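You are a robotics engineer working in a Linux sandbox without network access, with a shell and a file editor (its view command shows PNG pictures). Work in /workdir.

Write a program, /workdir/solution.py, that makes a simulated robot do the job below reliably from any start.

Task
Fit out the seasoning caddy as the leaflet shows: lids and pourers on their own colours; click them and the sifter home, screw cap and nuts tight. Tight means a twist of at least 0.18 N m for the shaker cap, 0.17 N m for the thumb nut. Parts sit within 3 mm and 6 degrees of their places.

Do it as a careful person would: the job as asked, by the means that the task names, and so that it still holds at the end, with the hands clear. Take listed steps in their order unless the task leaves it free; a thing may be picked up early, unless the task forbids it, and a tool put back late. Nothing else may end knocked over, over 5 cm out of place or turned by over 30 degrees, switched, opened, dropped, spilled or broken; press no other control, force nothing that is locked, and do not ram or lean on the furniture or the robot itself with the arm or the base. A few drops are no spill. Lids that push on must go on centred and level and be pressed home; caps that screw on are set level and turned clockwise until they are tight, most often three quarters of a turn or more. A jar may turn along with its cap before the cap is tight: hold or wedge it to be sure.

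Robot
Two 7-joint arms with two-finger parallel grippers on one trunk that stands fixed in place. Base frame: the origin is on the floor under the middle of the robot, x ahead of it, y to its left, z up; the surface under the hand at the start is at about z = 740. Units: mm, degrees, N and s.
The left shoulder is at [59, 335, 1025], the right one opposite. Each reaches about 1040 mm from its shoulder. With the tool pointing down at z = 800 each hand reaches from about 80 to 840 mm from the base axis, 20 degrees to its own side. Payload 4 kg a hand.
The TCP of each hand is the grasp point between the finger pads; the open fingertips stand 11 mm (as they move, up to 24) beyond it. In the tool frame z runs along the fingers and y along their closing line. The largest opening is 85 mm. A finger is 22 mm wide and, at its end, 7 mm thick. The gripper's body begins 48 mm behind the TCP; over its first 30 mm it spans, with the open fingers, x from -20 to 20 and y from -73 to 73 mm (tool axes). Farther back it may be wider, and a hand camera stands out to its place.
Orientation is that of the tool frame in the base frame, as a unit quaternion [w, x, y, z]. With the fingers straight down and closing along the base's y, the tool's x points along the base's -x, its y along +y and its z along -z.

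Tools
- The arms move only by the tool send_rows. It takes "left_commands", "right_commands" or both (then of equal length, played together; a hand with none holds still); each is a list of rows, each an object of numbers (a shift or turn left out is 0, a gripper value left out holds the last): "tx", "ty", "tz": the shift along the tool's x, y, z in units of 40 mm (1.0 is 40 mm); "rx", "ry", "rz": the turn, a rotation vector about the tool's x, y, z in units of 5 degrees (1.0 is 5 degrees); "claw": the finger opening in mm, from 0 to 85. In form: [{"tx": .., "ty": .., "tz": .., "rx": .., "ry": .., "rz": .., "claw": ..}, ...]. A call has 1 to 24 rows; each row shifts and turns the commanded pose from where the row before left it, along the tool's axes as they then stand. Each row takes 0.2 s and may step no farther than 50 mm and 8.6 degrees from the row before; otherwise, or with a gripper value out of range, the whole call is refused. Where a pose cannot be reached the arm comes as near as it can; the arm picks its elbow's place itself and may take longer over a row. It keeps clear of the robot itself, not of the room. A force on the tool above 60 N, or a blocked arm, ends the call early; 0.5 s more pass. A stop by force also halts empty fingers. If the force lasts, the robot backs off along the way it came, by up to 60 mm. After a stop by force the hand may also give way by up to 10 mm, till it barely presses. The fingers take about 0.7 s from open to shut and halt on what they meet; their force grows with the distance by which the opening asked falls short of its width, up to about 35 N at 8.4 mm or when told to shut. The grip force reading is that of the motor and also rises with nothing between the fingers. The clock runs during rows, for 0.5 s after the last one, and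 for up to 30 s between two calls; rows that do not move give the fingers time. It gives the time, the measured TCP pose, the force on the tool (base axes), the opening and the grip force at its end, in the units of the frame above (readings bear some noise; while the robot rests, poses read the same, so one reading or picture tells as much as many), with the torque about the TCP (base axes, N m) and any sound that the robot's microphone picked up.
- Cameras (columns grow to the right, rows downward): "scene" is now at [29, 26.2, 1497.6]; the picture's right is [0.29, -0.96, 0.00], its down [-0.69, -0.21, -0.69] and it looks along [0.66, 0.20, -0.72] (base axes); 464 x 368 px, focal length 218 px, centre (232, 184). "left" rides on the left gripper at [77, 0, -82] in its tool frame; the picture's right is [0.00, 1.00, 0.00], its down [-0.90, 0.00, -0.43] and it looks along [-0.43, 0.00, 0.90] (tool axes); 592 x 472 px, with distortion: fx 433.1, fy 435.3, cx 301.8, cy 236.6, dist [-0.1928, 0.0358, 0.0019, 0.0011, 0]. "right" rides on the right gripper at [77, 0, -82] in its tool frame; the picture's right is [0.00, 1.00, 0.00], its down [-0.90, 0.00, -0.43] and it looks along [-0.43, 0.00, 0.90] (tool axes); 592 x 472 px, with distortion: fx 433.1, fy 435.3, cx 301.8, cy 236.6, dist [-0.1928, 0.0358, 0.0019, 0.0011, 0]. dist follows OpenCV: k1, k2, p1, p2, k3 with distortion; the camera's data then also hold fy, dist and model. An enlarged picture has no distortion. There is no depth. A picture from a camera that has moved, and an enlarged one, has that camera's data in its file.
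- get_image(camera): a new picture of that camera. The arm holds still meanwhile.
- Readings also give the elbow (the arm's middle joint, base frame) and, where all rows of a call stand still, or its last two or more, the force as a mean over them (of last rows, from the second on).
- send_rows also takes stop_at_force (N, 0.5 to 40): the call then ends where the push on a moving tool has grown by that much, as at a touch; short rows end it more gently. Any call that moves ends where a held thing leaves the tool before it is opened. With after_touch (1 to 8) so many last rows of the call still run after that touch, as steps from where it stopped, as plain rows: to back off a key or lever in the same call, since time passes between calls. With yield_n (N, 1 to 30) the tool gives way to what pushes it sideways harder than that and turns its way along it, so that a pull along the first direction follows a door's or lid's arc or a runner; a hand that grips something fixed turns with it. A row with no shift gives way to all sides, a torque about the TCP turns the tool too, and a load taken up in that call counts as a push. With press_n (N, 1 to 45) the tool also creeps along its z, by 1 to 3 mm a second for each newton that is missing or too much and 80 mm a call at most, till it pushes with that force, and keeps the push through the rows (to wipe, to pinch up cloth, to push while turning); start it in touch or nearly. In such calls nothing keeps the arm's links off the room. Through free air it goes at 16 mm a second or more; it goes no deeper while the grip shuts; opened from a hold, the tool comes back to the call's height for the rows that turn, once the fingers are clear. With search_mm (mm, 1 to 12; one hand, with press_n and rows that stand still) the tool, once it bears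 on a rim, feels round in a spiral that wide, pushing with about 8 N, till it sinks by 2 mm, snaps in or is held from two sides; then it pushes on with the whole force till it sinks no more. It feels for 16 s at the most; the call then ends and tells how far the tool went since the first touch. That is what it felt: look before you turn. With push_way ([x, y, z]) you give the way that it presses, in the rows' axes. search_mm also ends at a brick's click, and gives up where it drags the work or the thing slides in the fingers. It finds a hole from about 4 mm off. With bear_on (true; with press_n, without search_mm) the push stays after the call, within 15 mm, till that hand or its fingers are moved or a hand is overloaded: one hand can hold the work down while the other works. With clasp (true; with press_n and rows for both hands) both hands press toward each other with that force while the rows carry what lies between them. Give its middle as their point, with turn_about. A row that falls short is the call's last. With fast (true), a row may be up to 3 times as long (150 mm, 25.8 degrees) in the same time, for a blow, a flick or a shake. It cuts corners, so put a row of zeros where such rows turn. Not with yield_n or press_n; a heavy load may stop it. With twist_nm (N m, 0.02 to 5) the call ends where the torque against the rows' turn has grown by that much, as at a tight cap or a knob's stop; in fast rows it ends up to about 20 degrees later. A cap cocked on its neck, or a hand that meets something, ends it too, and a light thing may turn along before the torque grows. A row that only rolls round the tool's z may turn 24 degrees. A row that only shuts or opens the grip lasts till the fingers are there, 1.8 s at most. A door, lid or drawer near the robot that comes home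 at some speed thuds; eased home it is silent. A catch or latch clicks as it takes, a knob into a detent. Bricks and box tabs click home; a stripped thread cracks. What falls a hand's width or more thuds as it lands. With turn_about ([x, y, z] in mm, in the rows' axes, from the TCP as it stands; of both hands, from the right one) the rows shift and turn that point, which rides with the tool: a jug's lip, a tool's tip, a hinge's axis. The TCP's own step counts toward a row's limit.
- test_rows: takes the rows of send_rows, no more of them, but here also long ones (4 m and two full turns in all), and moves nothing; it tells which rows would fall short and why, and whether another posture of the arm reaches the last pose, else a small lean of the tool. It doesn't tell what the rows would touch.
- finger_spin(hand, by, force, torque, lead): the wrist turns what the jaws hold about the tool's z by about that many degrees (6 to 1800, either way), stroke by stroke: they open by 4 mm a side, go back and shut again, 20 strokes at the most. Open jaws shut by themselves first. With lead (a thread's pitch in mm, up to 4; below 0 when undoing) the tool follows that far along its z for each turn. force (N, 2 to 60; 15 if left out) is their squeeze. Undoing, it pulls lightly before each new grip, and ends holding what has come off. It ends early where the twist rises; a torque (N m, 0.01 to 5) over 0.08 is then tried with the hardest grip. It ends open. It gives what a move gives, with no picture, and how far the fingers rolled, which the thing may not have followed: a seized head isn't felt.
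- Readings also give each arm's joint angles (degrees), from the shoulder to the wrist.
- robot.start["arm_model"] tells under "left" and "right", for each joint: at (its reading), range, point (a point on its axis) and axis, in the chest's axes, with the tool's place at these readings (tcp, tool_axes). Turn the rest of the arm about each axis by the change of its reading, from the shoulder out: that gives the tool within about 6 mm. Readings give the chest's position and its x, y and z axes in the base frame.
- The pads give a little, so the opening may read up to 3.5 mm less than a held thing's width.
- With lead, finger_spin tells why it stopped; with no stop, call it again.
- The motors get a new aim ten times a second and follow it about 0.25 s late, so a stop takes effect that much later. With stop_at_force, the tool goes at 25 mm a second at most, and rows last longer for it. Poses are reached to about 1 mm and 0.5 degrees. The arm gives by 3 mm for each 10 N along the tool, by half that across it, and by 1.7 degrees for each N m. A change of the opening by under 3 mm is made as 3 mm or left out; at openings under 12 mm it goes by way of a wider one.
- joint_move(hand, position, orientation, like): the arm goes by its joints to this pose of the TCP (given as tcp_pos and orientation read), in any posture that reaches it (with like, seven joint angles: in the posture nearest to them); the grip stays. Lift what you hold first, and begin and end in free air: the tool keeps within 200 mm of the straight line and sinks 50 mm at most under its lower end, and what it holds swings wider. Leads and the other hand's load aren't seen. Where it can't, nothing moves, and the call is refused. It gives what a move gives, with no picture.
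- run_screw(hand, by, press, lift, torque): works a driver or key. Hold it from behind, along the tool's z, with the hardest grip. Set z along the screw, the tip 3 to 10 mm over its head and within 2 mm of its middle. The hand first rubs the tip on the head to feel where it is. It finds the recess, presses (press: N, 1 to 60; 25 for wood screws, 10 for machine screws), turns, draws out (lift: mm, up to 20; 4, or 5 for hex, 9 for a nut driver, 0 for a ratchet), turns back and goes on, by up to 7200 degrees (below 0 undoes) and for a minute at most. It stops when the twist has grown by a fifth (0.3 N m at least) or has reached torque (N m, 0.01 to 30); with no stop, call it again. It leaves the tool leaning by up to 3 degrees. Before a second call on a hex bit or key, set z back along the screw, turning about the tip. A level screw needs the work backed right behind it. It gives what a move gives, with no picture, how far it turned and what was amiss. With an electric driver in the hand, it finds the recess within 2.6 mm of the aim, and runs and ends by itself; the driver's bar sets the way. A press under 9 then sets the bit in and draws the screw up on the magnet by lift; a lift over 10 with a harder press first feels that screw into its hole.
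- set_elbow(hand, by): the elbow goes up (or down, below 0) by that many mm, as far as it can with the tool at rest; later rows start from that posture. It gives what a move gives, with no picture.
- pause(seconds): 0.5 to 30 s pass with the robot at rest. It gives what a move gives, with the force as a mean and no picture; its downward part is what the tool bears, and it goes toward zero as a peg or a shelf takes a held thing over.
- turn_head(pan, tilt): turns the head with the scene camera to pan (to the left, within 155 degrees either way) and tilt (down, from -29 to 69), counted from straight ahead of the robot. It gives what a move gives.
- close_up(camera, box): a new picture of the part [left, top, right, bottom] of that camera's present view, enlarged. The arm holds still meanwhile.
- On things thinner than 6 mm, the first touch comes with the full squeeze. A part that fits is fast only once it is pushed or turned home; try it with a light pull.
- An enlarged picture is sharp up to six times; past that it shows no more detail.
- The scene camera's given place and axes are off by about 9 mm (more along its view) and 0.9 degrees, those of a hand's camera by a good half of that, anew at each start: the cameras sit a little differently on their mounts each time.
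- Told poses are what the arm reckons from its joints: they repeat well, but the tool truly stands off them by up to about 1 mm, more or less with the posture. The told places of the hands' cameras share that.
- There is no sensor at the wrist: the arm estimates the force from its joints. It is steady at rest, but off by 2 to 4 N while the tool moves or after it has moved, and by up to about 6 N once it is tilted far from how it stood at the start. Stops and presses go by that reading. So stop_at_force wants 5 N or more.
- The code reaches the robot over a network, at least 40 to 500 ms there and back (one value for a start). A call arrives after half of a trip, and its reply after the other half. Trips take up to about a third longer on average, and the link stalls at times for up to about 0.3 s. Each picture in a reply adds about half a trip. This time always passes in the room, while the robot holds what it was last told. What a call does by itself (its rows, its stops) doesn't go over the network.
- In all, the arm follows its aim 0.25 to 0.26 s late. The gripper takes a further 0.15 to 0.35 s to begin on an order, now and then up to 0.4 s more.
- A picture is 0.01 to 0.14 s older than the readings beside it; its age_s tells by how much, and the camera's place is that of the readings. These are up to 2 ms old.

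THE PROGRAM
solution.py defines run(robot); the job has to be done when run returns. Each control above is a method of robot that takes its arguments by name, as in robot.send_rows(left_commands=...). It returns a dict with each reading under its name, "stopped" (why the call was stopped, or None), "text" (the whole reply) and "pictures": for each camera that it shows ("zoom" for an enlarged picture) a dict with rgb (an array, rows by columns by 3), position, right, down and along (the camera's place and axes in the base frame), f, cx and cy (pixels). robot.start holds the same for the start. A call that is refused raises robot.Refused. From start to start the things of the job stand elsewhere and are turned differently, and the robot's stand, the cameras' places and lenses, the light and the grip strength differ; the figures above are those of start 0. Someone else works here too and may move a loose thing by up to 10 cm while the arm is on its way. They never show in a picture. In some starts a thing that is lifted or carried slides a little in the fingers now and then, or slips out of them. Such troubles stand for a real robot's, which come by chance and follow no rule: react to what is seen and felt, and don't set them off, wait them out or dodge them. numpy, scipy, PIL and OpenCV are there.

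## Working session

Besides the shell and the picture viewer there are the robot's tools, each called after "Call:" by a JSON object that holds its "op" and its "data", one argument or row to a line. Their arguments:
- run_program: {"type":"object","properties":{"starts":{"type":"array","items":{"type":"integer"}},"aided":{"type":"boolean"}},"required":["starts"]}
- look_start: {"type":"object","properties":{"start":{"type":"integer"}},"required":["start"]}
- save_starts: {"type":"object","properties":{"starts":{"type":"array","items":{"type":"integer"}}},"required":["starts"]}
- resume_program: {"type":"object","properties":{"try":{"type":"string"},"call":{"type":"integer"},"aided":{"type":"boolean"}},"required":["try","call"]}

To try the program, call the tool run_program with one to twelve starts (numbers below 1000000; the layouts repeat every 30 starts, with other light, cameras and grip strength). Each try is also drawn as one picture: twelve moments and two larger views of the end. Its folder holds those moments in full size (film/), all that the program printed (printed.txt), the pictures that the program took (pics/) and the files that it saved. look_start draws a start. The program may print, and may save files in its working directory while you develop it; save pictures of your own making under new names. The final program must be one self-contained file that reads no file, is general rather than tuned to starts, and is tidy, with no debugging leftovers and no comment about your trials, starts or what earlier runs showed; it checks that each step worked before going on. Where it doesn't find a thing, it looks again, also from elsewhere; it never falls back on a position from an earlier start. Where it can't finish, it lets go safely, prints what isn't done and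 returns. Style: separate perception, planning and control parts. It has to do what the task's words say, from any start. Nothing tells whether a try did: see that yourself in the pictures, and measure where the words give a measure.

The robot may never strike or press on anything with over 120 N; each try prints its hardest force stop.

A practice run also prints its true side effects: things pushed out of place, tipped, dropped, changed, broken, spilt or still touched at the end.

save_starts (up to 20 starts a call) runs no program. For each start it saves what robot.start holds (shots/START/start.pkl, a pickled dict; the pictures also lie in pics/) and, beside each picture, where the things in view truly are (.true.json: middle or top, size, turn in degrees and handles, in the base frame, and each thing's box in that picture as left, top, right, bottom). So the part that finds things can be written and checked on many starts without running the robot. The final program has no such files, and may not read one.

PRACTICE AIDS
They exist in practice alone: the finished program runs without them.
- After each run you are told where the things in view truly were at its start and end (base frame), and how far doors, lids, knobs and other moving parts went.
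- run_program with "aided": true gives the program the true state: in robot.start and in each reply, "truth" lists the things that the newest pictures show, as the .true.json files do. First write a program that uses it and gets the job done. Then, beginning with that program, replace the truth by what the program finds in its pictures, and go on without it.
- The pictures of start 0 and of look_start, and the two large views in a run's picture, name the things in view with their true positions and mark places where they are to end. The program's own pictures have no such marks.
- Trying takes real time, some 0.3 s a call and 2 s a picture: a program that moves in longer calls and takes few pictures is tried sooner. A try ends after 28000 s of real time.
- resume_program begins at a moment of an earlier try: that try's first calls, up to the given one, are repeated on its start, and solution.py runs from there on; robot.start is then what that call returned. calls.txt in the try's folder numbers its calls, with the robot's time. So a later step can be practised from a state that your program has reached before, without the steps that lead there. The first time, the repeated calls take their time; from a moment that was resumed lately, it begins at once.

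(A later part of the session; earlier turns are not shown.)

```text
go left [578. 203. 960.] err [0.  0.2 0.3] [-0.07 -0.09 -0.05] t 27.4 F [-0.3, -0.9, 0.7] J [  30.   36.   30.   76.  -18.   73. -110.]
go left [578. 203. 960.] err [ 0.4 -0.6  0.1] [-0.07 -0.09 -0.46] t 33.4 F [-0.6, -1.1, 0.2] J [  6.  35. -14.  75.   9.  71.  50.]
go left [578. 203. 960.] err [ 0.1 -0.8 -0.3] [-0.45 -0.08 -0.42] t 36.6 F [-0.5, -1.1, -0.2] J [ -5.  39. -35.  74.  22.  73. 131.]
go left [535.5 129.4 895.7] err [-0.6  0.1 -0.8] [-0.08 -0.25 -0.09] t 38.5 F [-1.1, 1.2, 0.3] J [ 25.  38. -15.  87.  33.  63.  65.]
go left [ 500.  480. 1000.] err [ 0.7 -0.1 -0.8] [-0.16 -0.16 -0.49] t 41.0 F [-1.0, -0.5, -0.9] J [-28.  24. -14.  85.   6.  71. 104.]
go right [ 469.9   94.9 1016.2] err [-0.6  0.2 -0.5] [-0.3  -0.04 -0.12] t 43.8 F [1.0, -1.2, -2.3] J [ 56.  17.  11. 116.  39.  -3. -41.]
go right [429.3 176.8 993.9] err [-0.2 -0.3 -1. ] [-0.16  0.11 -0.07] t 48.4 F [0.2, -1.8, -0.7] J [ 38.  47. -50.  61.  49.  81. 108.]
real 54.01775121688843

start 4: the program ran to its end; ended at 52 s after 28 calls; force stops 0; side effects: none; picture: runs/007_start4/film.png
truly, at the start (base frame, mm): caddy tray middle [590.0, 195.0, 764.0], turned -95.0 degrees; long divider middle [556.0, 448.0, 767.0], turned -30.0 degrees; short divider middle [577.0, 484.0, 767.0], turned -30.0 degrees; short divider middle [598.0, 521.0, 767.0], turned -30.0 degrees; salt pot middle [682.0, -205.0, 772.0], turned -108.0 degrees; sugar pot middle [685.0, -42.0, 772.0], turned -68.0 degrees; pepper pot middle [680.0, -123.0, 772.0], turned -90.0 degrees; soy cruet middle [856.0, -62.0, 785.0], turned -91.0 degrees; vinegar cruet middle [774.0, -53.0, 785.0], turned -66.0 degrees; chilli shaker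 middle [781.0, -206.0, 780.0], turned -65.0 degrees; carrying handle middle [730.0, 207.0, 801.0], turned -96.0 degrees; pot lid middle [603.0, -119.0, 753.0], turned -94.0 degrees; pot lid middle [586.0, -241.0, 753.0], turned -105.0 degrees; pot lid middle [582.0, -30.0, 753.0], turned -83.0 degrees; pourer middle [460.0, -58.0, 755.0], turned -66.0 degrees; pourer middle [467.0, -118.0, 755.0], turned -63.0 degrees
truly, at the end (base frame, mm): caddy tray middle [590.0, 195.0, 764.0], turned -95.0 degrees; long divider middle [556.0, 448.0, 767.0], turned -30.0 degrees; short divider middle [577.0, 484.0, 767.0], turned -30.0 degrees; short divider middle [598.0, 521.0, 767.0], turned -30.0 degrees; salt pot middle [682.0, -205.0, 772.0], turned -108.0 degrees; sugar pot middle [685.0, -42.0, 772.0], turned -68.0 degrees; pepper pot middle [680.0, -123.0, 772.0], turned -90.0 degrees; soy cruet middle [856.0, -62.0, 785.0], turned -91.0 degrees; vinegar cruet middle [774.0, -53.0, 785.0], turned -66.0 degrees; chilli shaker middle [781.0, -206.0, 780.0], turned -65.0 degrees; carrying handle middle [730.0, 207.0, 801.0], turned -96.0 degrees; pot lid middle [603.0, -119.0, 753.0], turned -94.0 degrees; pot lid middle [586.0, -241.0, 753.0], turned -105.0 degrees; pot lid middle [582.0, -30.0, 753.0], turned -83.0 degrees; pourer middle [460.0, -58.0, 755.0], turned -66.0 degrees; pourer middle [467.0, -118.0, 755.0], turned -63.0 degrees
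go left [ 757.6  137.2 1117.9] err [-37.7   1.3 -21.4] [-0.06  2.35 -3.24] t 2.9 F [-1.7, -1.3, -0.7] J [ 20.  59. -22.   1.  30. 110. 147.]
go left [ 646.9  207.2 1073. ] err [-0.4  0.5  0.8] [-0.15 -0.14  0.35] t 7.9 F [0.3, -0.4, -1.6] J [ 9. 22. -3. 79.  2. 53. -1.]
go left [ 527.8  489.4 1073. ] err [-0.4 -1.2  0.4] [ 0.02 -0.22  0.16] t 11.0 F [-0.2, 0.8, -0.4] J [-11.   8.   9.  99.  -3.  48.   3.]
go left [ 687.1  491.8 1073. ] err [-1.5  0.5  1.7] [ 0.01 -0.35  0.23] t 13.5 F [-0.3, -0.9, -2.1] J [-10.  28.   8.  69.  -5.  57.   4.]
go right [ 528.6 -142.8 1073. ] err [ 0.1  0.  -0.4] [-0.01 -0.04 -0.15] t 18.4 F [0.2, -0.5, -1.6] J [  1.  11. -25.  96.   7.  49.  -6.]
go right [ 747.4 -139.3 1073. ] err [ 0.5 -0.2  0.1] [0.13 0.35 0.07] t 20.4 F [0.0, 0.3, -1.1] J [  8.  41. -18.  49.  14.  66.  -6.]
go right [ 450. -300. 1000.] err [-0.1 -0.7  0.3] [ 0.34 -0.28  0.06] t 23.1 F [-0.4, 0.6, -1.3] J [-11.   2. -17. 118.   4.  40.  -8.]
go left [590. 195. 960.] err [0.1 0.3 0.3] [-0.03 -0.47  0.28] t 26.1 F [-0.9, -0.2, -0.4] J [ 18.  36.   6.  72.  -4.  72. -32.]
go left [590. 195. 960.] err [0.7 0.  0.4] [-0.13 -0.19  0.2 ] t 29.4 F [-1.2, -0.4, 1.3] J [  29.   37.   28.   73.  -17.   74. -112.]
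go left [590. 195. 960.] err [0.5 0.1 0.4] [-0.13 -0.19 -0.05] t 35.1 F [-0.5, 1.7, 1.0] J [  6.  37. -16.  72.  10.  72.  49.]
go left [590. 195. 960.] err [0.7 0.5 0.4] [-0.23 -0.04  0.04] t 38.4 F [-1.2, -1.0, 0.9] J [ -5.  41. -37.  71.  24.  76. 129.]
go left [547.5 121.4 895.7] err [0.8 0.2 0.3] [-0.11 -0.32  0.31] t 40.7 F [0.3, -0.2, -0.7] J [ 24.  40. -17.  83.  34.  66.  65.]
go left [ 500.  480. 1000.] err [-0.2 -1.5 -0.1] [ 0.16 -0.16 -0.16] t 44.2 F [-1.6, -0.8, -0.8] J [-30.  24. -17.  85.   7.  71. 103.]
go right [ 481.9   86.9 1016.2] err [-0.  -0.2 -0.4] [-0.42  0.14  0.01] t 46.7 F [1.3, 0.2, -3.8] J [ 45.  17.   0. 115.  22.  -2. -21.]
go right [441.3 168.8 993.9] err [-0.1 -0.3 -0.2] [0.05 0.13 0.07] t 51.4 F [1.4, 0.8, -1.9] J [ 38.  45. -45.  61.  44.  78. 111.]
real 54.825438499450684

start 5: the program ran to its end; ended at 47 s after 28 calls; force stops 0; side effects: none; picture: runs/007_start5/film.png
truly, at the start (base frame, mm): caddy tray middle [601.0, 219.0, 764.0], turned -97.0 degrees; long divider middle [587.0, 448.0, 767.0], turned -14.0 degrees; short divider middle [597.0, 489.0, 767.0], turned -14.0 degrees; short divider middle [607.0, 530.0, 767.0], turned -14.0 degrees; salt pot middle [671.0, -252.0, 772.0], turned -78.0 degrees; sugar pot middle [669.0, -8.0, 772.0], turned -101.0 degrees; pepper pot middle [678.0, -125.0, 772.0], turned -117.0 degrees; soy cruet middle [771.0, -177.0, 785.0], turned -62.0 degrees; vinegar cruet middle [806.0, 17.0, 785.0], turned -55.0 degrees; chilli shaker middle [899.0, -192.0, 780.0], turned -96.0 degrees; carrying handle middle [763.0, 247.0, 801.0], turned -94.0 degrees; pot lid middle [588.0, -116.0, 753.0], turned -97.0 degrees; pot lid middle [579.0, -256.0, 753.0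], turned -97.0 degrees; pot lid middle [578.0, -37.0, 753.0], turned -90.0 degrees; pourer middle [498.0, -22.0, 755.0], turned -93.0 degrees; pourer middle [508.0, -82.0, 755.0], turned -115.0 degrees
truly, at the end (base frame, mm): caddy tray middle [601.0, 219.0, 764.0], turned -97.0 degrees; long divider middle [587.0, 448.0, 767.0], turned -14.0 degrees; short divider middle [597.0, 489.0, 767.0], turned -14.0 degrees; short divider middle [607.0, 530.0, 767.0], turned -14.0 degrees; salt pot middle [671.0, -252.0, 772.0], turned -78.0 degrees; sugar pot middle [669.0, -8.0, 772.0], turned -101.0 degrees; pepper pot middle [678.0, -125.0, 772.0], turned -117.0 degrees; soy cruet middle [771.0, -177.0, 785.0], turned -62.0 degrees; vinegar cruet middle [806.0, 17.0, 785.0], turned -55.0 degrees; chilli shaker middle [899.0, -192.0, 780.0], turned -96.0 degrees; carrying handle middle [763.0, 247.0, 801.0], turned -94.0 degrees; pot lid middle [588.0, -116.0, 753.0], turned -97.0 degrees; pot lid middle [579.0, -256.0, 753.0], turned -97.0 degrees; pot lid middle [578.0, -37.0, 753.0], turned -90.0 degrees; pourer middle [498.0, -22.0, 755.0], turned -93.0 degrees; pourer middle [508.0, -82.0, 755.0], turned -115.0 degrees
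go left [ 757.6  137.2 1117.9] err [-39.6   1.8 -18.5] [-0.3   2.3  -3.16] t 2.4 F [0.5, 0.9, 0.8] J [ 19.  59. -20.   2.  28. 109. 147.]
go left [ 646.9  207.2 1073. ] err [-0.2 -0.6 -0.3] [0.07 0.17 0.03] t 7.0 F [0.9, 0.9, -1.7] J [14. 22.  4. 79. -3. 54.  2.]
go left [ 527.8  489.4 1073. ] err [ 0.8 -0.1  1.3] [ 0.12 -0.21 -0.28] t 9.8 F [0.3, 2.2, 0.0] J [-5.  8. 16. 99. -4. 48.  5.]
go left [ 687.1  491.8 1073. ] err [ 1.2 -1.5 -0.2] [ 0.14  0.4  -0.2 ] t 11.3 F [1.1, 2.0, -2.2] J [-7. 29. 14. 68. -9. 58.  7.]
go right [ 528.6 -142.8 1073. ] err [-0.4 -0.4 -0.2] [ 0.15 -0.12 -0.24] t 16.0 F [-2.9, -0.3, -0.8] J [  6.  10. -19.  96.   5.  48.  -4.]
go right [ 747.4 -139.3 1073. ] err [-0.1 -0.5  0.4] [-0.03  0.21 -0.2 ] t 17.6 F [-2.7, -0.2, -0.8] J [ 10.  40. -13.  50.  10.  66.  -4.]
go right [ 450. -300. 1000.] err [-0.3 -1.1  0.3] [-0.23 -0.28 -0.04] t 19.9 F [-1.5, -1.3, -0.9] J [ -3.   2.  -9. 118.   4.  40.  -8.]
go left [601. 219. 960.] err [0.  0.9 0.5] [ 0.23  0.04 -0.42] t 22.6 F [1.4, 0.9, -0.3] J [ 19.  37.  14.  70.  -9.  74. -25.]
go left [601. 219. 960.] err [-0.7  0.2  0. ] [0.07 0.09 0.2 ] t 25.6 F [-0.2, 0.7, -0.5] J [  30.   39.   35.   71.  -22.   76. -106.]
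go left [601. 219. 960.] err [-0.2  0.4  0.2] [ 0.16  0.03 -0.3 ] t 30.8 F [1.1, 1.0, 0.9] J [ 7. 37. -8. 70.  5. 73. 55.]
go left [601. 219. 960.] err [-0.4  0.  -0.2] [ 0.09  0.13 -0.42] t 34.6 F [0.7, 1.8, 1.0] J [ -4.  40. -30.  70.  19.  75. 135.]
go left [558.5 145.4 895.7] err [-1.4 -0.   0. ] [ 0.21  0.18 -0.1 ] t 36.6 F [-0.1, 2.4, 0.2] J [26. 39. -9. 84. 30. 62. 72.]
go left [ 500.  480. 1000.] err [ 1.5 -0.3  0.4] [ 0.08  0.08 -0.32] t 39.6 F [0.1, 1.8, 0.3] J [-24.  24.  -8.  85.   4.  72. 106.]
go right [ 492.9  110.9 1016.2] err [ 0.3 -1.  -0.6] [-0.23 -0.06  0.06] t 43.0 F [-3.6, 0.3, -0.5] J [ 48.  20.   3. 111.  22.  -1. -23.]
go right [452.3 192.8 993.9] err [ 0.2 -1.  -0.9] [-0.33  0.21  0.26] t 47.4 F [-2.9, -0.5, -0.9] J [ 42.  48. -42.  53.  44.  81. 114.]
real 56.37672734260559

start 6: the program ran to its end; ended at 51 s after 28 calls; force stops 0; side effects: none; picture: runs/007_start6/film.png
truly, at the start (base frame, mm): caddy tray middle [605.0, 210.0, 764.0], turned -88.0 degrees; long divider middle [630.0, 442.0, 767.0], turned 14.0 degrees; short divider middle [620.0, 483.0, 767.0], turned 14.0 degrees; short divider middle [610.0, 523.0, 767.0], turned 14.0 degrees; salt pot middle [766.0, -220.0, 772.0], turned -124.0 degrees; sugar pot middle [689.0, -21.0, 772.0], turned -99.0 degrees; pepper pot middle [663.0, -133.0, 772.0], turned -90.0 degrees; soy cruet middle [761.0, -127.0, 785.0], turned -85.0 degrees; vinegar cruet middle [813.0, -41.0, 785.0], turned -88.0 degrees; chilli shaker middle [858.0, -123.0, 780.0], turned -122.0 degrees; carrying handle middle [762.0, 183.0, 801.0], turned -86.0 degrees; pot lid middle [579.0, -129.0, 753.0], turned -79.0 degrees; pot lid middle [677.0, -250.0, 753.0], turned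 -99.0 degrees; pot lid middle [575.0, -16.0, 753.0], turned -94.0 degrees; pourer middle [450.0, 13.0, 755.0], turned -71.0 degrees; pourer middle [486.0, -64.0, 755.0], turned -107.0 degrees
truly, at the end (base frame, mm): caddy tray middle [605.0, 210.0, 764.0], turned -88.0 degrees; long divider middle [630.0, 442.0, 767.0], turned 14.0 degrees; short divider middle [620.0, 483.0, 767.0], turned 14.0 degrees; short divider middle [610.0, 523.0, 767.0], turned 14.0 degrees; salt pot middle [766.0, -220.0, 772.0], turned -124.0 degrees; sugar pot middle [689.0, -21.0, 772.0], turned -99.0 degrees; pepper pot middle [663.0, -133.0, 772.0], turned -90.0 degrees; soy cruet middle [761.0, -127.0, 785.0], turned -85.0 degrees; vinegar cruet middle [813.0, -41.0, 785.0], turned -88.0 degrees; chilli shaker middle [858.0, -123.0, 780.0], turned -122.0 degrees; carrying handle middle [762.0, 183.0, 801.0], turned -86.0 degrees; pot lid middle [579.0, -129.0, 753.0], turned -79.0 degrees; pot lid middle [677.0, -250.0, 753.0], turned -99.0 degrees; pot lid middle [575.0, -16.0, 753.0], turned -94.0 degrees; pourer middle [450.0, 13.0, 755.0], turned -71.0 degrees; pourer middle [486.0, -64.0, 755.0], turned -107.0 degrees
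go left [ 757.6  137.2 1117.9] err [-38.4   1.7 -19.4] [-0.32  2.3  -3.05] t 2.8 F [-1.5, -1.4, -0.7] J [ 19.  59. -20.   2.  28. 109. 146.]
go left [ 646.9  207.2 1073. ] err [-0.5  0.6 -0.6] [-0.19  0.09  0.1 ] t 7.8 F [1.5, -1.0, -1.1] J [11. 22. -1. 79. -0. 53.  1.]
go left [ 527.8  489.4 1073. ] err [-0.1  1.8  1.6] [-0.19 -0.03 -0.1 ] t 10.2 F [0.3, -2.1, -2.6] J [-10.   8.  12.  98.  -4.  49.   5.]
go left [ 687.1  491.8 1073. ] err [0.7 0.3 0.7] [ 0.25  0.19 -0.07] t 12.1 F [-0.9, -0.9, -2.0] J [-9. 29. 10. 68. -7. 58.  5.]
go right [ 528.6 -142.8 1073. ] err [-0.3  0.   0. ] [ 0.1   0.12 -0.25] t 17.1 F [-0.5, -2.3, -0.6] J [  2.  11. -24.  96.   7.  49.  -6.]
go right [ 747.4 -139.3 1073. ] err [-0.2  0.2  0.2] [0.21 0.22 0.33] t 19.1 F [-1.2, -1.5, -1.5] J [  8.  40. -17.  50.  13.  66.  -5.]
go right [ 450. -300. 1000.] err [-0.8 -1.5  0.1] [ 0.34 -0.15  0.06] t 21.8 F [-0.2, -0.5, 0.6] J [-10.   2. -16. 118.   3.  40.  -8.]
go left [605. 210. 960.] err [-0.2  1.   0.1] [ 0.23  0.04 -0.19] t 24.1 F [-1.2, -1.3, -0.6] J [ 17.  38.   9.  69.  -6.  74. -28.]
go left [605. 210. 960.] err [-0.1  0.8 -0.6] [ 0.19 -0.13 -0.05] t 27.6 F [-0.6, 0.2, -0.5] J [  28.   39.   30.   70.  -19.   75. -109.]
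go left [605. 210. 960.] err [-0.3  0.8 -0.3] [ 0.19 -0.13 -0.21] t 33.1 F [-0.1, -0.5, -1.6] J [  5.  38. -13.  69.   9.  74.  52.]
go left [605. 210. 960.] err [-0.1  1.1  0.1] [ 0.09  0.13 -0.42] t 36.5 F [-0.3, 0.7, -0.7] J [ -5.  42. -35.  68.  23.  77. 132.]
go left [562.5 136.4 895.7] err [-0.8  2.  -0.5] [ 0.06 -0.04 -0.05] t 38.8 F [-0.2, -0.4, -1.6] J [ 23.  40. -16.  83.  33.  64.  68.]
go left [ 500.  480. 1000.] err [0.7 1.5 1.2] [-0.   -0.16 -0.32] t 41.6 F [-1.7, -3.0, -0.7] J [-28.  24. -13.  85.   6.  72. 104.]
go right [ 496.9  101.9 1016.2] err [ 0.4 -0.9  0.1] [-0.01  0.08  0.01] t 45.1 F [-0.8, -1.7, -0.8] J [ 43.  19.  -1. 112.  23.  -1. -22.]
go right [456.3 183.8 993.9] err [-0.5 -0.4 -1.3] [0.16 0.14 0.09] t 50.7 F [1.3, -2.1, 0.2] J [ 40.  48. -43.  56.  44.  80. 114.]
real 56.349639654159546

start 7: the program ran to its end; ended at 49 s after 28 calls; force stops 0; side effects: none; picture: runs/007_start7/film.png
truly, at the start (base frame, mm): caddy tray middle [616.0, 196.0, 764.0], turned -95.0 degrees; long divider middle [584.0, 431.0, 767.0], turned -15.0 degrees; short divider middle [594.0, 472.0, 767.0], turned -15.0 degrees; short divider middle [605.0, 513.0, 767.0], turned -15.0 degrees; salt pot middle [674.0, -202.0, 772.0], turned -92.0 degrees; sugar pot middle [675.0, -45.0, 772.0], turned -97.0 degrees; pepper pot middle [680.0, -123.0, 772.0], turned -90.0 degrees; soy cruet middle [768.0, -106.0, 785.0], turned -91.0 degrees; vinegar cruet middle [771.0, -22.0, 785.0], turned -75.0 degrees; chilli shaker middle [784.0, -247.0, 780.0], turned -113.0 degrees; carrying handle middle [779.0, 235.0, 801.0], turned -92.0 degrees; pot lid middle [597.0, -111.0, 753.0], turned -88.0 degrees; pot lid middle [577.0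, -227.0, 753.0], turned -73.0 degrees; pot lid middle [588.0, -30.0, 753.0], turned -76.0 degrees; pourer middle [449.0, 88.0, 755.0], turned -75.0 degrees; pourer middle [469.0, -20.0, 755.0], turned -69.0 degrees
truly, at the end (base frame, mm): caddy tray middle [616.0, 196.0, 764.0], turned -95.0 degrees; long divider middle [584.0, 431.0, 767.0], turned -15.0 degrees; short divider middle [594.0, 472.0, 767.0], turned -15.0 degrees; short divider middle [605.0, 513.0, 767.0], turned -15.0 degrees; salt pot middle [674.0, -202.0, 772.0], turned -92.0 degrees; sugar pot middle [675.0, -45.0, 772.0], turned -97.0 degrees; pepper pot middle [680.0, -123.0, 772.0], turned -90.0 degrees; soy cruet middle [768.0, -106.0, 785.0], turned -91.0 degrees; vinegar cruet middle [771.0, -22.0, 785.0], turned -75.0 degrees; chilli shaker middle [784.0, -247.0, 780.0], turned -113.0 degrees; carrying handle middle [779.0, 235.0, 801.0], turned -92.0 degrees; pot lid middle [597.0, -111.0, 753.0], turned -88.0 degrees; pot lid middle [577.0, -227.0, 753.0], turned -73.0 degrees; pot lid middle [588.0, -30.0, 753.0], turned -76.0 degrees; pourer middle [449.0, 88.0, 755.0], turned -75.0 degrees; pourer middle [469.0, -20.0, 755.0], turned -69.0 degrees
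go left [ 757.6  137.2 1117.9] err [-47.   -0.7  -5.6] [-0.33  2.05 -2.59] t 2.5 F [-0.6, -0.8, -0.2] J [ 20.  57. -12.   2.  21. 110. 146.]
go left [ 646.9  207.2 1073. ] err [0.9 0.9 0.2] [-0.04 -0.04 -0.1 ] t 7.2 F [-0.1, -0.9, 0.3] J [21. 22. 14. 80. -9. 54.  7.]
go left [ 527.8  489.4 1073. ] err [2.3 0.6 0. ] [-0.04 -0.12 -0.19] t 10.0 F [0.3, -0.2, 1.1] J [ 3.  8. 26. 99. -7. 48.  8.]
go left [ 687.1  491.8 1073. ] err [1.2 0.5 1.6] [ 0.29  0.05 -0.17] t 12.3 F [1.0, -1.3, 1.2] J [ -0.  30.  26.  69. -17.  59.  12.]
go right [ 528.6 -142.8 1073. ] err [-0.  0.  0.] [-0.08  0.31 -0.15] t 17.1 F [0.2, -1.0, 0.7] J [  7.  11. -18.  96.   5.  49.  -4.]
go right [ 747.4 -139.3 1073. ] err [-0.7  0.9  0.7] [-0.07 -0.04  0.14] t 18.8 F [0.6, -1.4, 0.2] J [ 10.  40. -12.  50.   9.  66.  -4.]
go right [ 450. -300. 1000.] err [-0.7 -0.4 -0.5] [-0.09 -0.15 -0.13] t 21.2 F [0.3, -0.5, 0.7] J [ -2.   2.  -8. 118.   4.  40.  -9.]
go left [616. 196. 960.] err [ 0.7  2.  -0.1] [ 0.11  0.02 -0.3 ] t 24.2 F [1.5, 0.9, -0.6] J [ 26.  41.  25.  66. -16.  77. -22.]
go left [616. 196. 960.] err [ 0.6  1.5 -0.2] [ 0.19 -0.13 -0.21] t 27.4 F [0.6, 0.6, -1.9] J [  35.   44.   46.   67.  -30.   81. -103.]
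go left [616. 196. 960.] err [ 0.1  0.9 -0.4] [ 0.35 -0.1  -0.3 ] t 33.6 F [1.4, -0.8, -0.4] J [15. 40.  3. 65. -2. 75. 58.]
go left [616. 196. 960.] err [ 0.4  1.7 -0.3] [-0.07 -0.25 -0.08] t 36.7 F [0.5, 0.0, -1.8] J [  4.  41. -18.  65.  12.  76. 139.]
go left [573.5 122.4 895.7] err [ 0.1  2.1 -0.3] [ 0.1  0.  -0.4] t 38.6 F [0.4, 0.8, 1.1] J [34. 41.  2. 79. 21. 63. 78.]
go left [ 500.  480. 1000.] err [2.1 2.  0.6] [ 0.16 -0.32 -0.4 ] t 41.1 F [0.2, 0.9, -2.3] J [-16.  24.   5.  85.  -2.  71. 111.]
go right [ 507.9   87.9 1016.2] err [ 0.5 -1.2 -0.1] [-0.02 -0.14  0.26] t 44.3 F [1.4, -1.8, -0.6] J [ 35.  20.  -8. 112.  11.  -1.  -7.]
go right [467.3 169.8 993.9] err [-0.7 -0.9 -0.3] [-0.16 -0.25  0.16] t 48.9 F [0.5, -2.2, 0.1] J [ 40.  46. -39.  57.  41.  78. 116.]
real 53.898099422454834

start 8: the program ran to its end; ended at 52 s after 28 calls; force stops 0; side effects: none; picture: runs/007_start8/film.png
truly, at the start (base frame, mm): caddy tray middle [561.0, 212.0, 764.0], turned -98.0 degrees; long divider middle [707.0, 441.0, 767.0], turned 9.0 degrees; short divider middle [701.0, 482.0, 767.0], turned 9.0 degrees; short divider middle [694.0, 524.0, 767.0], turned 9.0 degrees; salt pot middle [686.0, -201.0, 772.0], turned -97.0 degrees; sugar pot middle [677.0, -14.0, 772.0], turned -85.0 degrees; pepper pot middle [713.0, -118.0, 772.0], turned -75.0 degrees; soy cruet middle [815.0, -116.0, 785.0], turned -80.0 degrees; vinegar cruet middle [760.0, 1.0, 785.0], turned -88.0 degrees; chilli shaker middle [769.0, -219.0, 780.0], turned -83.0 degrees; carrying handle middle [736.0, 214.0, 801.0], turned -81.0 degrees; pot lid middle [612.0, -122.0, 753.0], turned -83.0 degrees; pot lid middle [590.0, -230.0, 753.0], turned -76.0 degrees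; pot lid middle [596.0, -24.0, 753.0], turned -81.0 degrees; pourer middle [518.0, -14.0, 755.0], turned -69.0 degrees; pourer middle [508.0, -99.0, 755.0], turned -60.0 degrees
truly, at the end (base frame, mm): caddy tray middle [561.0, 212.0, 764.0], turned -98.0 degrees; long divider middle [707.0, 441.0, 767.0], turned 9.0 degrees; short divider middle [701.0, 482.0, 767.0], turned 9.0 degrees; short divider middle [694.0, 524.0, 767.0], turned 9.0 degrees; salt pot middle [686.0, -201.0, 772.0], turned -97.0 degrees; sugar pot middle [677.0, -14.0, 772.0], turned -85.0 degrees; pepper pot middle [713.0, -118.0, 772.0], turned -75.0 degrees; soy cruet middle [815.0, -116.0, 785.0], turned -80.0 degrees; vinegar cruet middle [760.0, 1.0, 785.0], turned -88.0 degrees; chilli shaker middle [769.0, -219.0, 780.0], turned -83.0 degrees; carrying handle middle [736.0, 214.0, 801.0], turned -81.0 degrees; pot lid middle [612.0, -122.0, 753.0], turned -83.0 degrees; pot lid middle [590.0, -230.0, 753.0], turned -76.0 degrees; pot lid middle [596.0, -24.0, 753.0], turned -81.0 degrees; pourer middle [518.0, -14.0, 755.0], turned -69.0 degrees; sifter middle [461.0, -186.0, 746.0], turned -73.0 degrees
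go left [ 757.6  137.2 1117.9] err [-46.8  -1.1  -7. ] [-0.05  2.12 -3.02] t 2.6 F [-0.4, 0.8, 1.2] J [ 20.  58. -17.   1.  26. 111. 146.]
go left [ 646.9  207.2 1073. ] err [-0.6 -0.6 -0.1] [-0.35  0.11  0.29] t 7.5 F [0.9, 0.0, 2.9] J [13. 22.  2. 79. -2. 53.  2.]
go left [ 527.8  489.4 1073. ] err [-0.2 -1.1 -0.6] [-0.23  0.08  0.01] t 10.6 F [0.6, 0.7, 1.9] J [-7.  8. 14. 99. -4. 48.  5.]
go left [ 687.1  491.8 1073. ] err [ 0.1 -0.8 -1.7] [-0.19  0.36  0.2 ] t 12.4 F [-0.1, 0.0, 2.6] J [-8. 29. 12. 69. -9. 58.  6.]
go right [ 528.6 -142.8 1073. ] err [ 0.2 -0.2 -0.1] [ 0.01  0.1  -0.38] t 17.4 F [1.7, -0.5, -0.5] J [ -3.  12. -30.  96.  10.  49.  -8.]
go right [ 747.4 -139.3 1073. ] err [-0.1 -0.9  0.7] [-0.15 -0.06  0.  ] t 20.1 F [1.0, -0.2, 0.0] J [  6.  41. -24.  50.  19.  66.  -9.]
go right [ 450. -300. 1000.] err [ 0.2  0.1 -0.7] [-0.13 -0.17  0.09] t 23.4 F [2.1, -0.7, -0.8] J [-15.   2. -22. 117.   5.  40.  -9.]
go left [561. 212. 960.] err [-0.1 -0.6 -0.5] [-0.25  0.07  0.15] t 26.4 F [1.5, 0.4, 1.3] J [ 19.  32.  11.  80.  -6.  69. -28.]
go left [561. 212. 960.] err [-0.2 -0.9 -0.3] [-0.04 -0.25  0.36] t 29.7 F [0.8, 0.5, 1.9] J [  33.   34.   34.   80.  -19.   71. -108.]
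go left [561. 212. 960.] err [ 0.3 -0.5 -0.3] [-0.35  0.1   0.2 ] t 35.3 F [0.6, -0.7, 2.5] J [  6.  32. -11.  79.   6.  69.  52.]
go left [561. 212. 960.] err [ 0.4 -0.3  0.4] [ 0.04 -0.23  0.15] t 38.7 F [0.9, 0.0, 0.2] J [ -5.  36. -32.  78.  19.  71. 132.]
go left [518.5 138.4 895.7] err [ 0.5 -0.2  0.3] [ 0.05 -0.07  0.1 ] t 41.0 F [-0.2, 0.7, 2.1] J [29. 35. -9. 91. 29. 60. 67.]
go left [ 500.  480. 1000.] err [-1.  -0.4 -0.6] [ 0.08 -0.08  0.16] t 43.7 F [0.2, 0.9, 1.1] J [-23.  24.  -6.  86.   3.  71. 106.]
go right [ 452.9  103.9 1016.2] err [ 0.2 -1.1 -0.6] [-0.06  0.06 -0.13] t 47.5 F [2.5, 0.4, -2.3] J [ 65.  16.  19. 117.  40.  -3. -45.]
go right [412.3 185.8 993.9] err [ 0.8 -1.1 -0.5] [-0.06  0.23 -0.05] t 52.2 F [2.1, -2.0, 0.0] J [ 40.  46. -48.  61.  47.  80. 107.]
real 48.93477201461792

start 9: the program ran to its end; ended at 55 s after 28 calls; force stops 0; side effects: none; picture: runs/007_start9/film.png
truly, at the start (base frame, mm): caddy tray middle [596.0, 191.0, 764.0], turned -105.0 degrees; long divider middle [719.0, 434.0, 767.0], turned -11.0 degrees; short divider middle [727.0, 476.0, 767.0], turned -11.0 degrees; short divider middle [735.0, 517.0, 767.0], turned -11.0 degrees; salt pot middle [746.0, -245.0, 772.0], turned -81.0 degrees; sugar pot middle [694.0, -46.0, 772.0], turned -96.0 degrees; pepper pot middle [726.0, -140.0, 772.0], turned -76.0 degrees; soy cruet middle [836.0, -114.0, 785.0], turned -98.0 degrees; vinegar cruet middle [781.0, -17.0, 785.0], turned -96.0 degrees; chilli shaker middle [829.0, -207.0, 780.0], turned -89.0 degrees; carrying handle middle [785.0, 207.0, 801.0], turned -85.0 degrees; pot lid middle [612.0, -133.0, 753.0], turned -82.0 degrees; pot lid middle [646.0, -223.0, 753.0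], turned -74.0 degrees; pot lid middle [588.0, -36.0, 753.0], turned -89.0 degrees; pourer middle [455.0, -20.0, 755.0], turned -95.0 degrees; pourer middle [484.0, -127.0, 755.0], turned -113.0 degrees
truly, at the end (base frame, mm): caddy tray middle [596.0, 191.0, 764.0], turned -105.0 degrees; long divider middle [719.0, 434.0, 767.0], turned -11.0 degrees; short divider middle [727.0, 476.0, 767.0], turned -11.0 degrees; short divider middle [735.0, 517.0, 767.0], turned -11.0 degrees; salt pot middle [746.0, -245.0, 772.0], turned -81.0 degrees; sugar pot middle [694.0, -46.0, 772.0], turned -96.0 degrees; pepper pot middle [726.0, -140.0, 772.0], turned -76.0 degrees; soy cruet middle [836.0, -114.0, 785.0], turned -98.0 degrees; vinegar cruet middle [781.0, -17.0, 785.0], turned -96.0 degrees; chilli shaker middle [829.0, -207.0, 780.0], turned -89.0 degrees; carrying handle middle [785.0, 207.0, 801.0], turned -85.0 degrees; pot lid middle [612.0, -133.0, 753.0], turned -82.0 degrees; pot lid middle [646.0, -223.0, 753.0], turned -74.0 degrees; pot lid middle [588.0, -36.0, 753.0], turned -89.0 degrees; pourer middle [455.0, -20.0, 755.0], turned -95.0 degrees; pourer middle [484.0, -127.0, 755.0], turned -113.0 degrees
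go left [ 757.6  137.2 1117.9] err [-37.1   0.2 -21.1] [-0.3   2.19 -3.05] t 3.0 F [-0.4, 0.3, -2.4] J [ 19.  59. -20.   2.  28. 109. 146.]
go left [ 646.9  207.2 1073. ] err [-0.5 -0.8  0. ] [0.15 0.16 0.17] t 8.2 F [-0.2, -1.7, 2.2] J [12. 22. -0. 79.  0. 54.  0.]
go left [ 527.8  489.4 1073. ] err [ 0.2 -1.   0.1] [ 0.07 -0.21 -0.06] t 11.4 F [-1.5, -0.9, -0.3] J [-9.  8. 12. 99. -3. 48.  4.]
go left [ 687.1  491.8 1073. ] err [ 0.9 -1.5 -0.2] [0.1  0.28 0.02] t 13.3 F [0.7, -1.9, -0.7] J [-9. 29. 10. 68. -7. 58.  5.]
go right [ 528.6 -142.8 1073. ] err [ 0.6 -0.4 -0.2] [ 0.3   0.14 -0.07] t 18.4 F [-1.1, -0.4, -0.5] J [ -3.  12. -29.  96.   8.  49.  -7.]
go right [ 747.4 -139.3 1073. ] err [-0.1 -0.4  0.8] [ 0.08  0.09 -0.05] t 21.2 F [-1.5, -0.2, 0.2] J [  6.  41. -23.  50.  18.  66.  -8.]
go right [ 450. -300. 1000.] err [ 0.4  0.8 -0.3] [-0.02 -0.04  0.11] t 24.6 F [-1.9, -1.4, 1.2] J [-14.   2. -20. 117.   4.  41.  -9.]
go left [596. 191. 960.] err [-0.3  0.7 -0.6] [ 0.13 -0.09  0.04] t 27.7 F [-2.5, -0.6, 0.0] J [ 19.  37.   9.  71.  -5.  73. -31.]
go left [596. 191. 960.] err [-0.1 -0.2 -0.2] [ 0.12 -0.23  0.11] t 31.2 F [-1.4, 0.6, -0.8] J [  30.   39.   30.   71.  -19.   75. -111.]
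go left [596. 191. 960.] err [-0.3  0.  -0.4] [ 0.25 -0.04 -0.05] t 36.8 F [-1.1, 0.6, 0.5] J [  7.  38. -14.  70.   9.  73.  49.]
go left [596. 191. 960.] err [-0.8 -0.5 -0.4] [ 0.38 -0.17 -0.08] t 41.1 F [-1.1, 0.2, -1.3] J [ -2.  41. -33.  69.  22.  76. 130.]
go left [553.5 117.4 895.7] err [ 0.1  1.1 -0.8] [ 0.33 -0.02 -0.12] t 43.5 F [-1.4, 0.0, 0.8] J [ 26.  40. -14.  82.  32.  65.  67.]
go left [ 500.  480. 1000.] err [-0.3 -0.2  0.6] [ 0.08 -0.08 -0.16] t 46.3 F [-0.4, -1.7, -1.4] J [-28.  24. -13.  85.   6.  71. 104.]
go right [ 487.9   82.9 1016.2] err [ 0.3 -0.8 -0.2] [ 0.02 -0.02 -0.25] t 49.6 F [-0.8, 1.7, 0.1] J [ 42.  17.  -2. 115.  23.  -2. -22.]
go right [447.3 164.8 993.9] err [ 0.3 -0.9 -1.2] [-0.04  0.01 -0.06] t 54.7 F [-1.1, -1.6, 0.3] J [ 37.  46. -46.  62.  45.  78. 111.]
real 50.40734004974365

start 10: the program ran to its end; ended at 59 s after 28 calls; force stops 0; side effects: none; picture: runs/007_start10/film.png
truly, at the start (base frame, mm): caddy tray middle [589.0, 203.0, 764.0], turned -76.0 degrees; long divider middle [595.0, 443.0, 767.0], turned 19.0 degrees; short divider middle [581.0, 482.0, 767.0], turned 19.0 degrees; short divider middle [568.0, 522.0, 767.0], turned 19.0 degrees; salt pot middle [709.0, -254.0, 772.0], turned -97.0 degrees; sugar pot middle [669.0, -31.0, 772.0], turned -83.0 degrees; pepper pot middle [748.0, -149.0, 772.0], turned -80.0 degrees; soy cruet middle [860.0, -47.0, 785.0], turned -121.0 degrees; vinegar cruet middle [764.0, -34.0, 785.0], turned -94.0 degrees; chilli shaker middle [784.0, -237.0, 780.0], turned -88.0 degrees; carrying handle middle [791.0, 182.0, 801.0], turned -87.0 degrees; pot lid middle [580.0, -123.0, 753.0], turned -82.0 degrees; pot lid middle [601.0, -236.0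, 753.0], turned -70.0 degrees; pot lid middle [585.0, -37.0, 753.0], turned -99.0 degrees; pourer middle [482.0, -16.0, 755.0], turned -104.0 degrees; pourer middle [507.0, -64.0, 755.0], turned -67.0 degrees
truly, at the end (base frame, mm): caddy tray middle [589.0, 203.0, 764.0], turned -76.0 degrees; long divider middle [595.0, 443.0, 767.0], turned 19.0 degrees; short divider middle [581.0, 482.0, 767.0], turned 19.0 degrees; short divider middle [568.0, 522.0, 767.0], turned 19.0 degrees; salt pot middle [709.0, -254.0, 772.0], turned -97.0 degrees; sugar pot middle [669.0, -31.0, 772.0], turned -83.0 degrees; pepper pot middle [748.0, -149.0, 772.0], turned -80.0 degrees; soy cruet middle [860.0, -47.0, 785.0], turned -121.0 degrees; vinegar cruet middle [764.0, -34.0, 785.0], turned -94.0 degrees; chilli shaker middle [784.0, -237.0, 780.0], turned -88.0 degrees; carrying handle middle [791.0, 182.0, 801.0], turned -87.0 degrees; pot lid middle [580.0, -123.0, 753.0], turned -82.0 degrees; pot lid middle [601.0, -236.0, 753.0], turned -70.0 degrees; pot lid middle [585.0, -37.0, 753.0], turned -99.0 degrees; pourer middle [482.0, -16.0, 755.0], turned -104.0 degrees; pourer middle [507.0, -64.0, 755.0], turned -67.0 degrees
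go left [ 757.6  137.2 1117.9] err [-37.9   5.2 -18.2] [-0.33  2.3  -2.93] t 2.8 F [-0.5, -0.3, 0.2] J [ 19.  59. -25.   2.  33. 109. 146.]
go left [ 646.9  207.2 1073. ] err [-0.4 -0.8  0.2] [ 0.28 -0.19 -0.02] t 8.3 F [1.0, -0.5, -0.1] J [10. 22. -2. 79.  1. 53. -0.]
go left [ 527.8  489.4 1073. ] err [ 1.3 -1.   1.1] [ 0.07 -0.1  -0.16] t 11.9 F [0.9, -0.7, 0.3] J [-10.   8.  10.  98.  -3.  48.   4.]
go left [ 687.1  491.8 1073. ] err [-0.  -0.1  1.9] [ 0.03 -0.32  0.11] t 14.9 F [-0.1, -1.7, -0.4] J [-10.  28.   8.  69.  -6.  57.   4.]
go right [ 528.6 -142.8 1073. ] err [0.1 0.1 0. ] [ 0.04 -0.14 -0.26] t 20.3 F [0.3, 0.2, 0.8] J [  2.  11. -24.  96.   7.  48.  -6.]
go right [ 747.4 -139.3 1073. ] err [ 0.4 -0.6 -0.3] [0.14 0.24 0.07] t 22.7 F [0.0, -0.2, -0.1] J [  8.  41. -17.  49.  13.  66.  -6.]
go right [ 450. -300. 1000.] err [-0.4  0.   0.4] [-0.04 -0.04  0.23] t 25.9 F [1.2, 0.9, 1.4] J [-10.   2. -16. 118.   4.  41.  -8.]
go left [589. 203. 960.] err [-0.2 -0.1  0.6] [ 0.36 -0.05 -0.3 ] t 28.4 F [-0.3, -0.2, -0.3] J [ 18.  36.   7.  73.  -4.  72. -30.]
go left [589. 203. 960.] err [-0.9  0.4  0.1] [ 0.19 -0.13 -0.05] t 32.9 F [-1.6, -0.9, 0.9] J [  29.   37.   29.   74.  -17.   74. -110.]
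go left [589. 203. 960.] err [-0.3 -0.5 -0.3] [ 0.31 -0.36 -0.21] t 38.8 F [-0.5, 1.1, 0.5] J [  6.  36. -15.  72.  10.  72.  50.]
go left [589. 203. 960.] err [-0.2  0.3  0.4] [-0.09 -0.13 -0.19] t 42.7 F [0.1, -0.1, 0.1] J [ -6.  40. -37.  72.  24.  75. 130.]
go left [546.5 129.4 895.7] err [-0.6 -0.4  0.1] [ 0.14 -0.41 -0.04] t 45.4 F [0.2, -0.9, 0.7] J [ 24.  39. -17.  85.  35.  64.  65.]
go left [ 500.  480. 1000.] err [ 1.  -1.   0.1] [ 0.08 -0.24 -0.32] t 49.3 F [0.4, 0.0, 0.1] J [-30.  24. -16.  85.   7.  71. 103.]
go right [ 480.9   94.9 1016.2] err [ 0.9 -0.6  0.1] [-0.02 -0.04 -0.15] t 52.8 F [0.4, 0.4, -1.5] J [ 49.  18.   4. 114.  25.  -2. -26.]
go right [440.3 176.8 993.9] err [0.4 0.  1.2] [-0.02  0.01 -0.17] t 58.7 F [1.0, 1.1, 1.6] J [ 40.  46. -45.  59.  45.  79. 111.]
real 64.43362164497375

start 11: the program ran to its end; ended at 59 s after 28 calls; force stops 0; side effects: none; picture: runs/007_start11/film.png
truly, at the start (base frame, mm): caddy tray middle [598.0, 215.0, 764.0], turned -101.0 degrees; long divider middle [631.0, 448.0, 767.0], turned 8.0 degrees; short divider middle [624.0, 489.0, 767.0], turned 8.0 degrees; short divider middle [618.0, 531.0, 767.0], turned 8.0 degrees; salt pot middle [679.0, -249.0, 772.0], turned -87.0 degrees; sugar pot middle [676.0, -31.0, 772.0], turned -80.0 degrees; pepper pot middle [668.0, -118.0, 772.0], turned -91.0 degrees; soy cruet middle [792.0, -114.0, 785.0], turned -99.0 degrees; vinegar cruet middle [755.0, -37.0, 785.0], turned -83.0 degrees; chilli shaker middle [770.0, -237.0, 780.0], turned -121.0 degrees; carrying handle middle [750.0, 249.0, 801.0], turned -88.0 degrees; pot lid middle [591.0, -133.0, 753.0], turned -88.0 degrees; pot lid middle [599.0, -227.0, 753.0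], turned -99.0 degrees; pot lid middle [585.0, -32.0, 753.0], turned -74.0 degrees; pourer middle [489.0, -33.0, 755.0], turned -73.0 degrees; pourer middle [472.0, -131.0, 755.0], turned -64.0 degrees
truly, at the end (base frame, mm): caddy tray middle [598.0, 215.0, 764.0], turned -101.0 degrees; long divider middle [631.0, 448.0, 767.0], turned 8.0 degrees; short divider middle [624.0, 489.0, 767.0], turned 8.0 degrees; short divider middle [618.0, 531.0, 767.0], turned 8.0 degrees; salt pot middle [679.0, -249.0, 772.0], turned -87.0 degrees; sugar pot middle [676.0, -31.0, 772.0], turned -80.0 degrees; pepper pot middle [668.0, -118.0, 772.0], turned -91.0 degrees; soy cruet middle [792.0, -114.0, 785.0], turned -99.0 degrees; vinegar cruet middle [755.0, -37.0, 785.0], turned -83.0 degrees; chilli shaker middle [770.0, -237.0, 780.0], turned -121.0 degrees; carrying handle middle [750.0, 249.0, 801.0], turned -88.0 degrees; pot lid middle [591.0, -133.0, 753.0], turned -88.0 degrees; pot lid middle [599.0, -227.0, 753.0], turned -99.0 degrees; pot lid middle [585.0, -32.0, 753.0], turned -74.0 degrees; pourer middle [489.0, -33.0, 755.0], turned -73.0 degrees; pourer middle [472.0, -131.0, 755.0], turned -64.0 degrees
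go left [ 757.6  137.2 1117.9] err [-36.3   5.6 -17.5] [-0.3   1.94 -2.7 ] t 2.5 F [-0.9, 0.8, -1.5] J [ 19.  59. -30.   3.  38. 108. 146.]
go left [ 646.9  207.2 1073. ] err [-0.7  0.1  0.4] [-0.09 -0.04  0.12] t 7.9 F [0.4, -2.2, -1.9] J [ 8. 22. -4. 79.  2. 53. -1.]
go left [ 527.8  489.4 1073. ] err [ 1.1 -0.4  0.9] [ 0.18 -0.2  -0.03] t 11.5 F [-0.5, 0.4, -1.1] J [-12.   8.   8.  98.  -2.  48.   3.]
go left [ 687.1  491.8 1073. ] err [-0.2  0.5  2. ] [ 0.15  0.04 -0.08] t 14.5 F [1.7, -0.5, -3.5] J [-11.  29.   6.  68.  -5.  58.   4.]
go right [ 528.6 -142.8 1073. ] err [-0.5  0.  -0.5] [0.03 0.08 0.1 ] t 20.1 F [-1.3, -0.4, -1.2] J [  0.  11. -26.  96.   7.  49.  -6.]
go right [ 747.4 -139.3 1073. ] err [-0.1 -0.4 -0.2] [ 0.11 -0.13 -0.06] t 22.7 F [-1.2, -0.6, -0.1] J [  8.  40. -18.  50.  14.  66.  -7.]
go right [ 450. -300. 1000.] err [-0.5 -1.3 -0.1] [ 0.09 -0.04  0.13] t 25.9 F [-0.8, -0.8, -2.0] J [-11.   2. -17. 118.   4.  41.  -8.]
go left [598. 215. 960.] err [0.2 1.7 0.1] [ 0.11  0.02 -0.08] t 28.9 F [-0.1, 0.0, -0.9] J [ 15.  36.   6.  71.  -4.  73. -29.]
go left [598. 215. 960.] err [-0.3  0.5 -0.4] [ 0.16  0.03 -0.05] t 33.5 F [0.0, 1.3, -1.6] J [  26.   38.   27.   72.  -17.   74. -110.]
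go left [598. 215. 960.] err [ 0.   1.  -0.1] [ 0.28 -0.2  -0.21] t 39.5 F [-0.5, 0.0, -1.9] J [  4.  38. -16.  71.  10.  73.  51.]
go left [598. 215. 960.] err [0.5 0.8 0.4] [ 0.13 -0.09 -0.19] t 43.2 F [0.5, -0.1, -1.1] J [ -7.  42. -37.  70.  25.  76. 131.]
go left [555.5 141.4 895.7] err [-0.4  0.6  0. ] [-0.07 -0.23 -0.25] t 45.9 F [-0.9, 2.0, -1.5] J [ 22.  39. -18.  85.  35.  64.  67.]
go left [ 500.  480. 1000.] err [0.8 1.8 1.4] [-0.24 -0.08 -0.16] t 48.9 F [0.9, -0.9, -1.8] J [-31.  25. -18.  84.   7.  72. 103.]
go right [ 489.9  106.9 1016.2] err [-0.1 -1.8 -0. ] [-0.01 -0.2  -0.03] t 52.5 F [-1.3, -0.1, -0.3] J [ 48.  19.   4. 112.  27.  -2. -28.]
go right [449.3 188.8 993.9] err [-0.6 -0.8  0.2] [0.04 0.13 0.19] t 58.4 F [0.7, -2.1, -2.8] J [ 40.  48. -45.  55.  46.  81. 112.]
real 63.29215049743652

start 12: the program ran to its end; ended at 48 s after 28 calls; force stops 0; side effects: none; picture: runs/007_start12/film.png
truly, at the start (base frame, mm): caddy tray middle [607.0, 194.0, 764.0], turned -87.0 degrees; long divider middle [669.0, 431.0, 767.0], turned -23.0 degrees; short divider middle [685.0, 469.0, 767.0], turned -23.0 degrees; short divider middle [702.0, 508.0, 767.0], turned -23.0 degrees; salt pot middle [686.0, -228.0, 772.0], turned -99.0 degrees; sugar pot middle [691.0, -36.0, 772.0], turned -80.0 degrees; pepper pot middle [723.0, -151.0, 772.0], turned -88.0 degrees; soy cruet middle [801.0, -131.0, 785.0], turned -102.0 degrees; vinegar cruet middle [805.0, -49.0, 785.0], turned -90.0 degrees; chilli shaker middle [897.0, -106.0, 780.0], turned -119.0 degrees; carrying handle middle [749.0, 181.0, 801.0], turned -85.0 degrees; pot lid middle [623.0, -123.0, 753.0], turned -106.0 degrees; pot lid middle [593.0, -230.0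, 753.0], turned -116.0 degrees; pot lid middle [602.0, -29.0, 753.0], turned -93.0 degrees; pourer middle [463.0, -23.0, 755.0], turned -106.0 degrees; pourer middle [533.0, -124.0, 755.0], turned -68.0 degrees
truly, at the end (base frame, mm): caddy tray middle [607.0, 194.0, 764.0], turned -87.0 degrees; long divider middle [669.0, 431.0, 767.0], turned -23.0 degrees; short divider middle [685.0, 469.0, 767.0], turned -23.0 degrees; short divider middle [702.0, 508.0, 767.0], turned -23.0 degrees; salt pot middle [686.0, -228.0, 772.0], turned -99.0 degrees; sugar pot middle [691.0, -36.0, 772.0], turned -80.0 degrees; pepper pot middle [723.0, -151.0, 772.0], turned -88.0 degrees; soy cruet middle [801.0, -131.0, 785.0], turned -102.0 degrees; vinegar cruet middle [805.0, -49.0, 785.0], turned -90.0 degrees; chilli shaker middle [897.0, -106.0, 780.0], turned -119.0 degrees; carrying handle middle [749.0, 181.0, 801.0], turned -85.0 degrees; pot lid middle [623.0, -123.0, 753.0], turned -106.0 degrees; pot lid middle [593.0, -230.0, 753.0], turned -116.0 degrees; pot lid middle [602.0, -29.0, 753.0], turned -93.0 degrees; pourer middle [463.0, -23.0, 755.0], turned -106.0 degrees; sifter middle [485.0, -208.0, 746.0], turned -100.0 degrees
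go left [ 757.6  137.2 1117.9] err [-44.4  -4.4 -11.8] [-0.19  2.08 -2.8 ] t 3.2 F [-0.6, 0.3, -1.4] J [ 20.  58. -20.   1.  28. 110. 146.]
go left [ 646.9  207.2 1073. ] err [ 0.  -0.3 -0.5] [ 0.1  -0.06  0.28] t 8.0 F [-1.5, 2.9, -1.8] J [11. 22. -1. 79.  0. 53.  0.]
go left [ 527.8  489.4 1073. ] err [-0.6 -0.3  0.7] [ 0.1   0.27 -0.03] t 10.2 F [-1.1, 1.2, -0.8] J [-9.  8. 12. 98. -3. 49.  4.]
go left [ 687.1  491.8 1073. ] err [ 0.1 -0.7 -0.5] [0.18 0.29 0.16] t 11.9 F [1.0, 1.3, -1.6] J [-9. 29. 10. 68. -6. 58.  5.]
go right [ 528.6 -142.8 1073. ] err [ 0.1 -0.3  0.1] [ 0.05  0.23 -0.13] t 16.7 F [0.3, -0.5, 2.5] J [ -1.  11. -27.  96.   8.  49.  -6.]
go right [ 747.4 -139.3 1073. ] err [ 0.3  0.5 -0.1] [-0.09  0.32  0.02] t 18.5 F [-0.1, -1.4, 2.4] J [  8.  41. -19.  49.  15.  66.  -7.]
go right [ 450. -300. 1000.] err [1.  0.3 0.2] [-0.13 -0.17  0.09] t 21.5 F [0.3, 0.0, 2.9] J [-12.   2. -19. 117.   5.  41.  -9.]
go left [607. 194. 960.] err [-1.2 -0.7 -0.1] [ 0.32  0.17 -0.08] t 23.9 F [0.1, 1.2, -0.7] J [ 18.  38.   9.  68.  -5.  75. -30.]
go left [607. 194. 960.] err [ 0.4  1.  -0.2] [-0.16 -0.03 -0.05] t 27.7 F [-0.3, 0.7, -1.2] J [  29.   40.   29.   68.  -19.   76. -111.]
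go left [607. 194. 960.] err [-0.3  0.5 -0.5] [ 0.28 -0.2  -0.05] t 33.2 F [-1.6, 0.6, -1.1] J [  7.  39. -14.  67.   9.  74.  50.]
go left [607. 194. 960.] err [-0.1  0.7 -0.4] [-0.09 -0.13 -0.3 ] t 36.3 F [-1.0, 0.9, -0.7] J [ -3.  43. -35.  67.  24.  77. 131.]
go left [564.5 120.4 895.7] err [-0.3  0.9 -0.7] [ 0.06 -0.04 -0.05] t 38.3 F [0.0, 1.4, -0.3] J [ 25.  41. -16.  80.  33.  66.  68.]
go left [ 500.  480. 1000.] err [1.1 1.6 0.4] [ 0.24 -0.08 -0.32] t 41.0 F [-1.7, 0.6, -1.2] J [-28.  24. -14.  85.   6.  71. 104.]
go right [ 498.9   85.9 1016.2] err [ 0.8 -0.1  0.4] [-0.27  0.31  0.12] t 43.5 F [0.4, -2.2, 3.5] J [ 37.  19.  -6. 113.  22.  -1. -19.]
go right [458.3 167.8 993.9] err [ 0.3  0.1 -0.7] [-0.02  0.01 -0.17] t 48.1 F [0.5, -0.2, 1.5] J [ 38.  46. -44.  59.  44.  78. 113.]
real 53.99378490447998
```

```bash
cd /workdir; ls runs; tail -qn1 runs/*/printed.txt | grep real
```

```text
002_start1
003_start0
004_start0
005_start0
006_start0
007_start1
007_start10
007_start11
007_start12
007_start2
007_start3
007_start4
007_start5
007_start6
007_start7
007_start8
007_start9
real 49.90427255630493
real 64.43362164497375
real 63.29215049743652
real 53.99378490447998
real 51.86462998390198
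real 54.01775121688843
real 54.825438499450684
real 56.37672734260559
real 56.349639654159546
real 53.898099422454834
real 48.93477201461792
real 50.40734004974365
```

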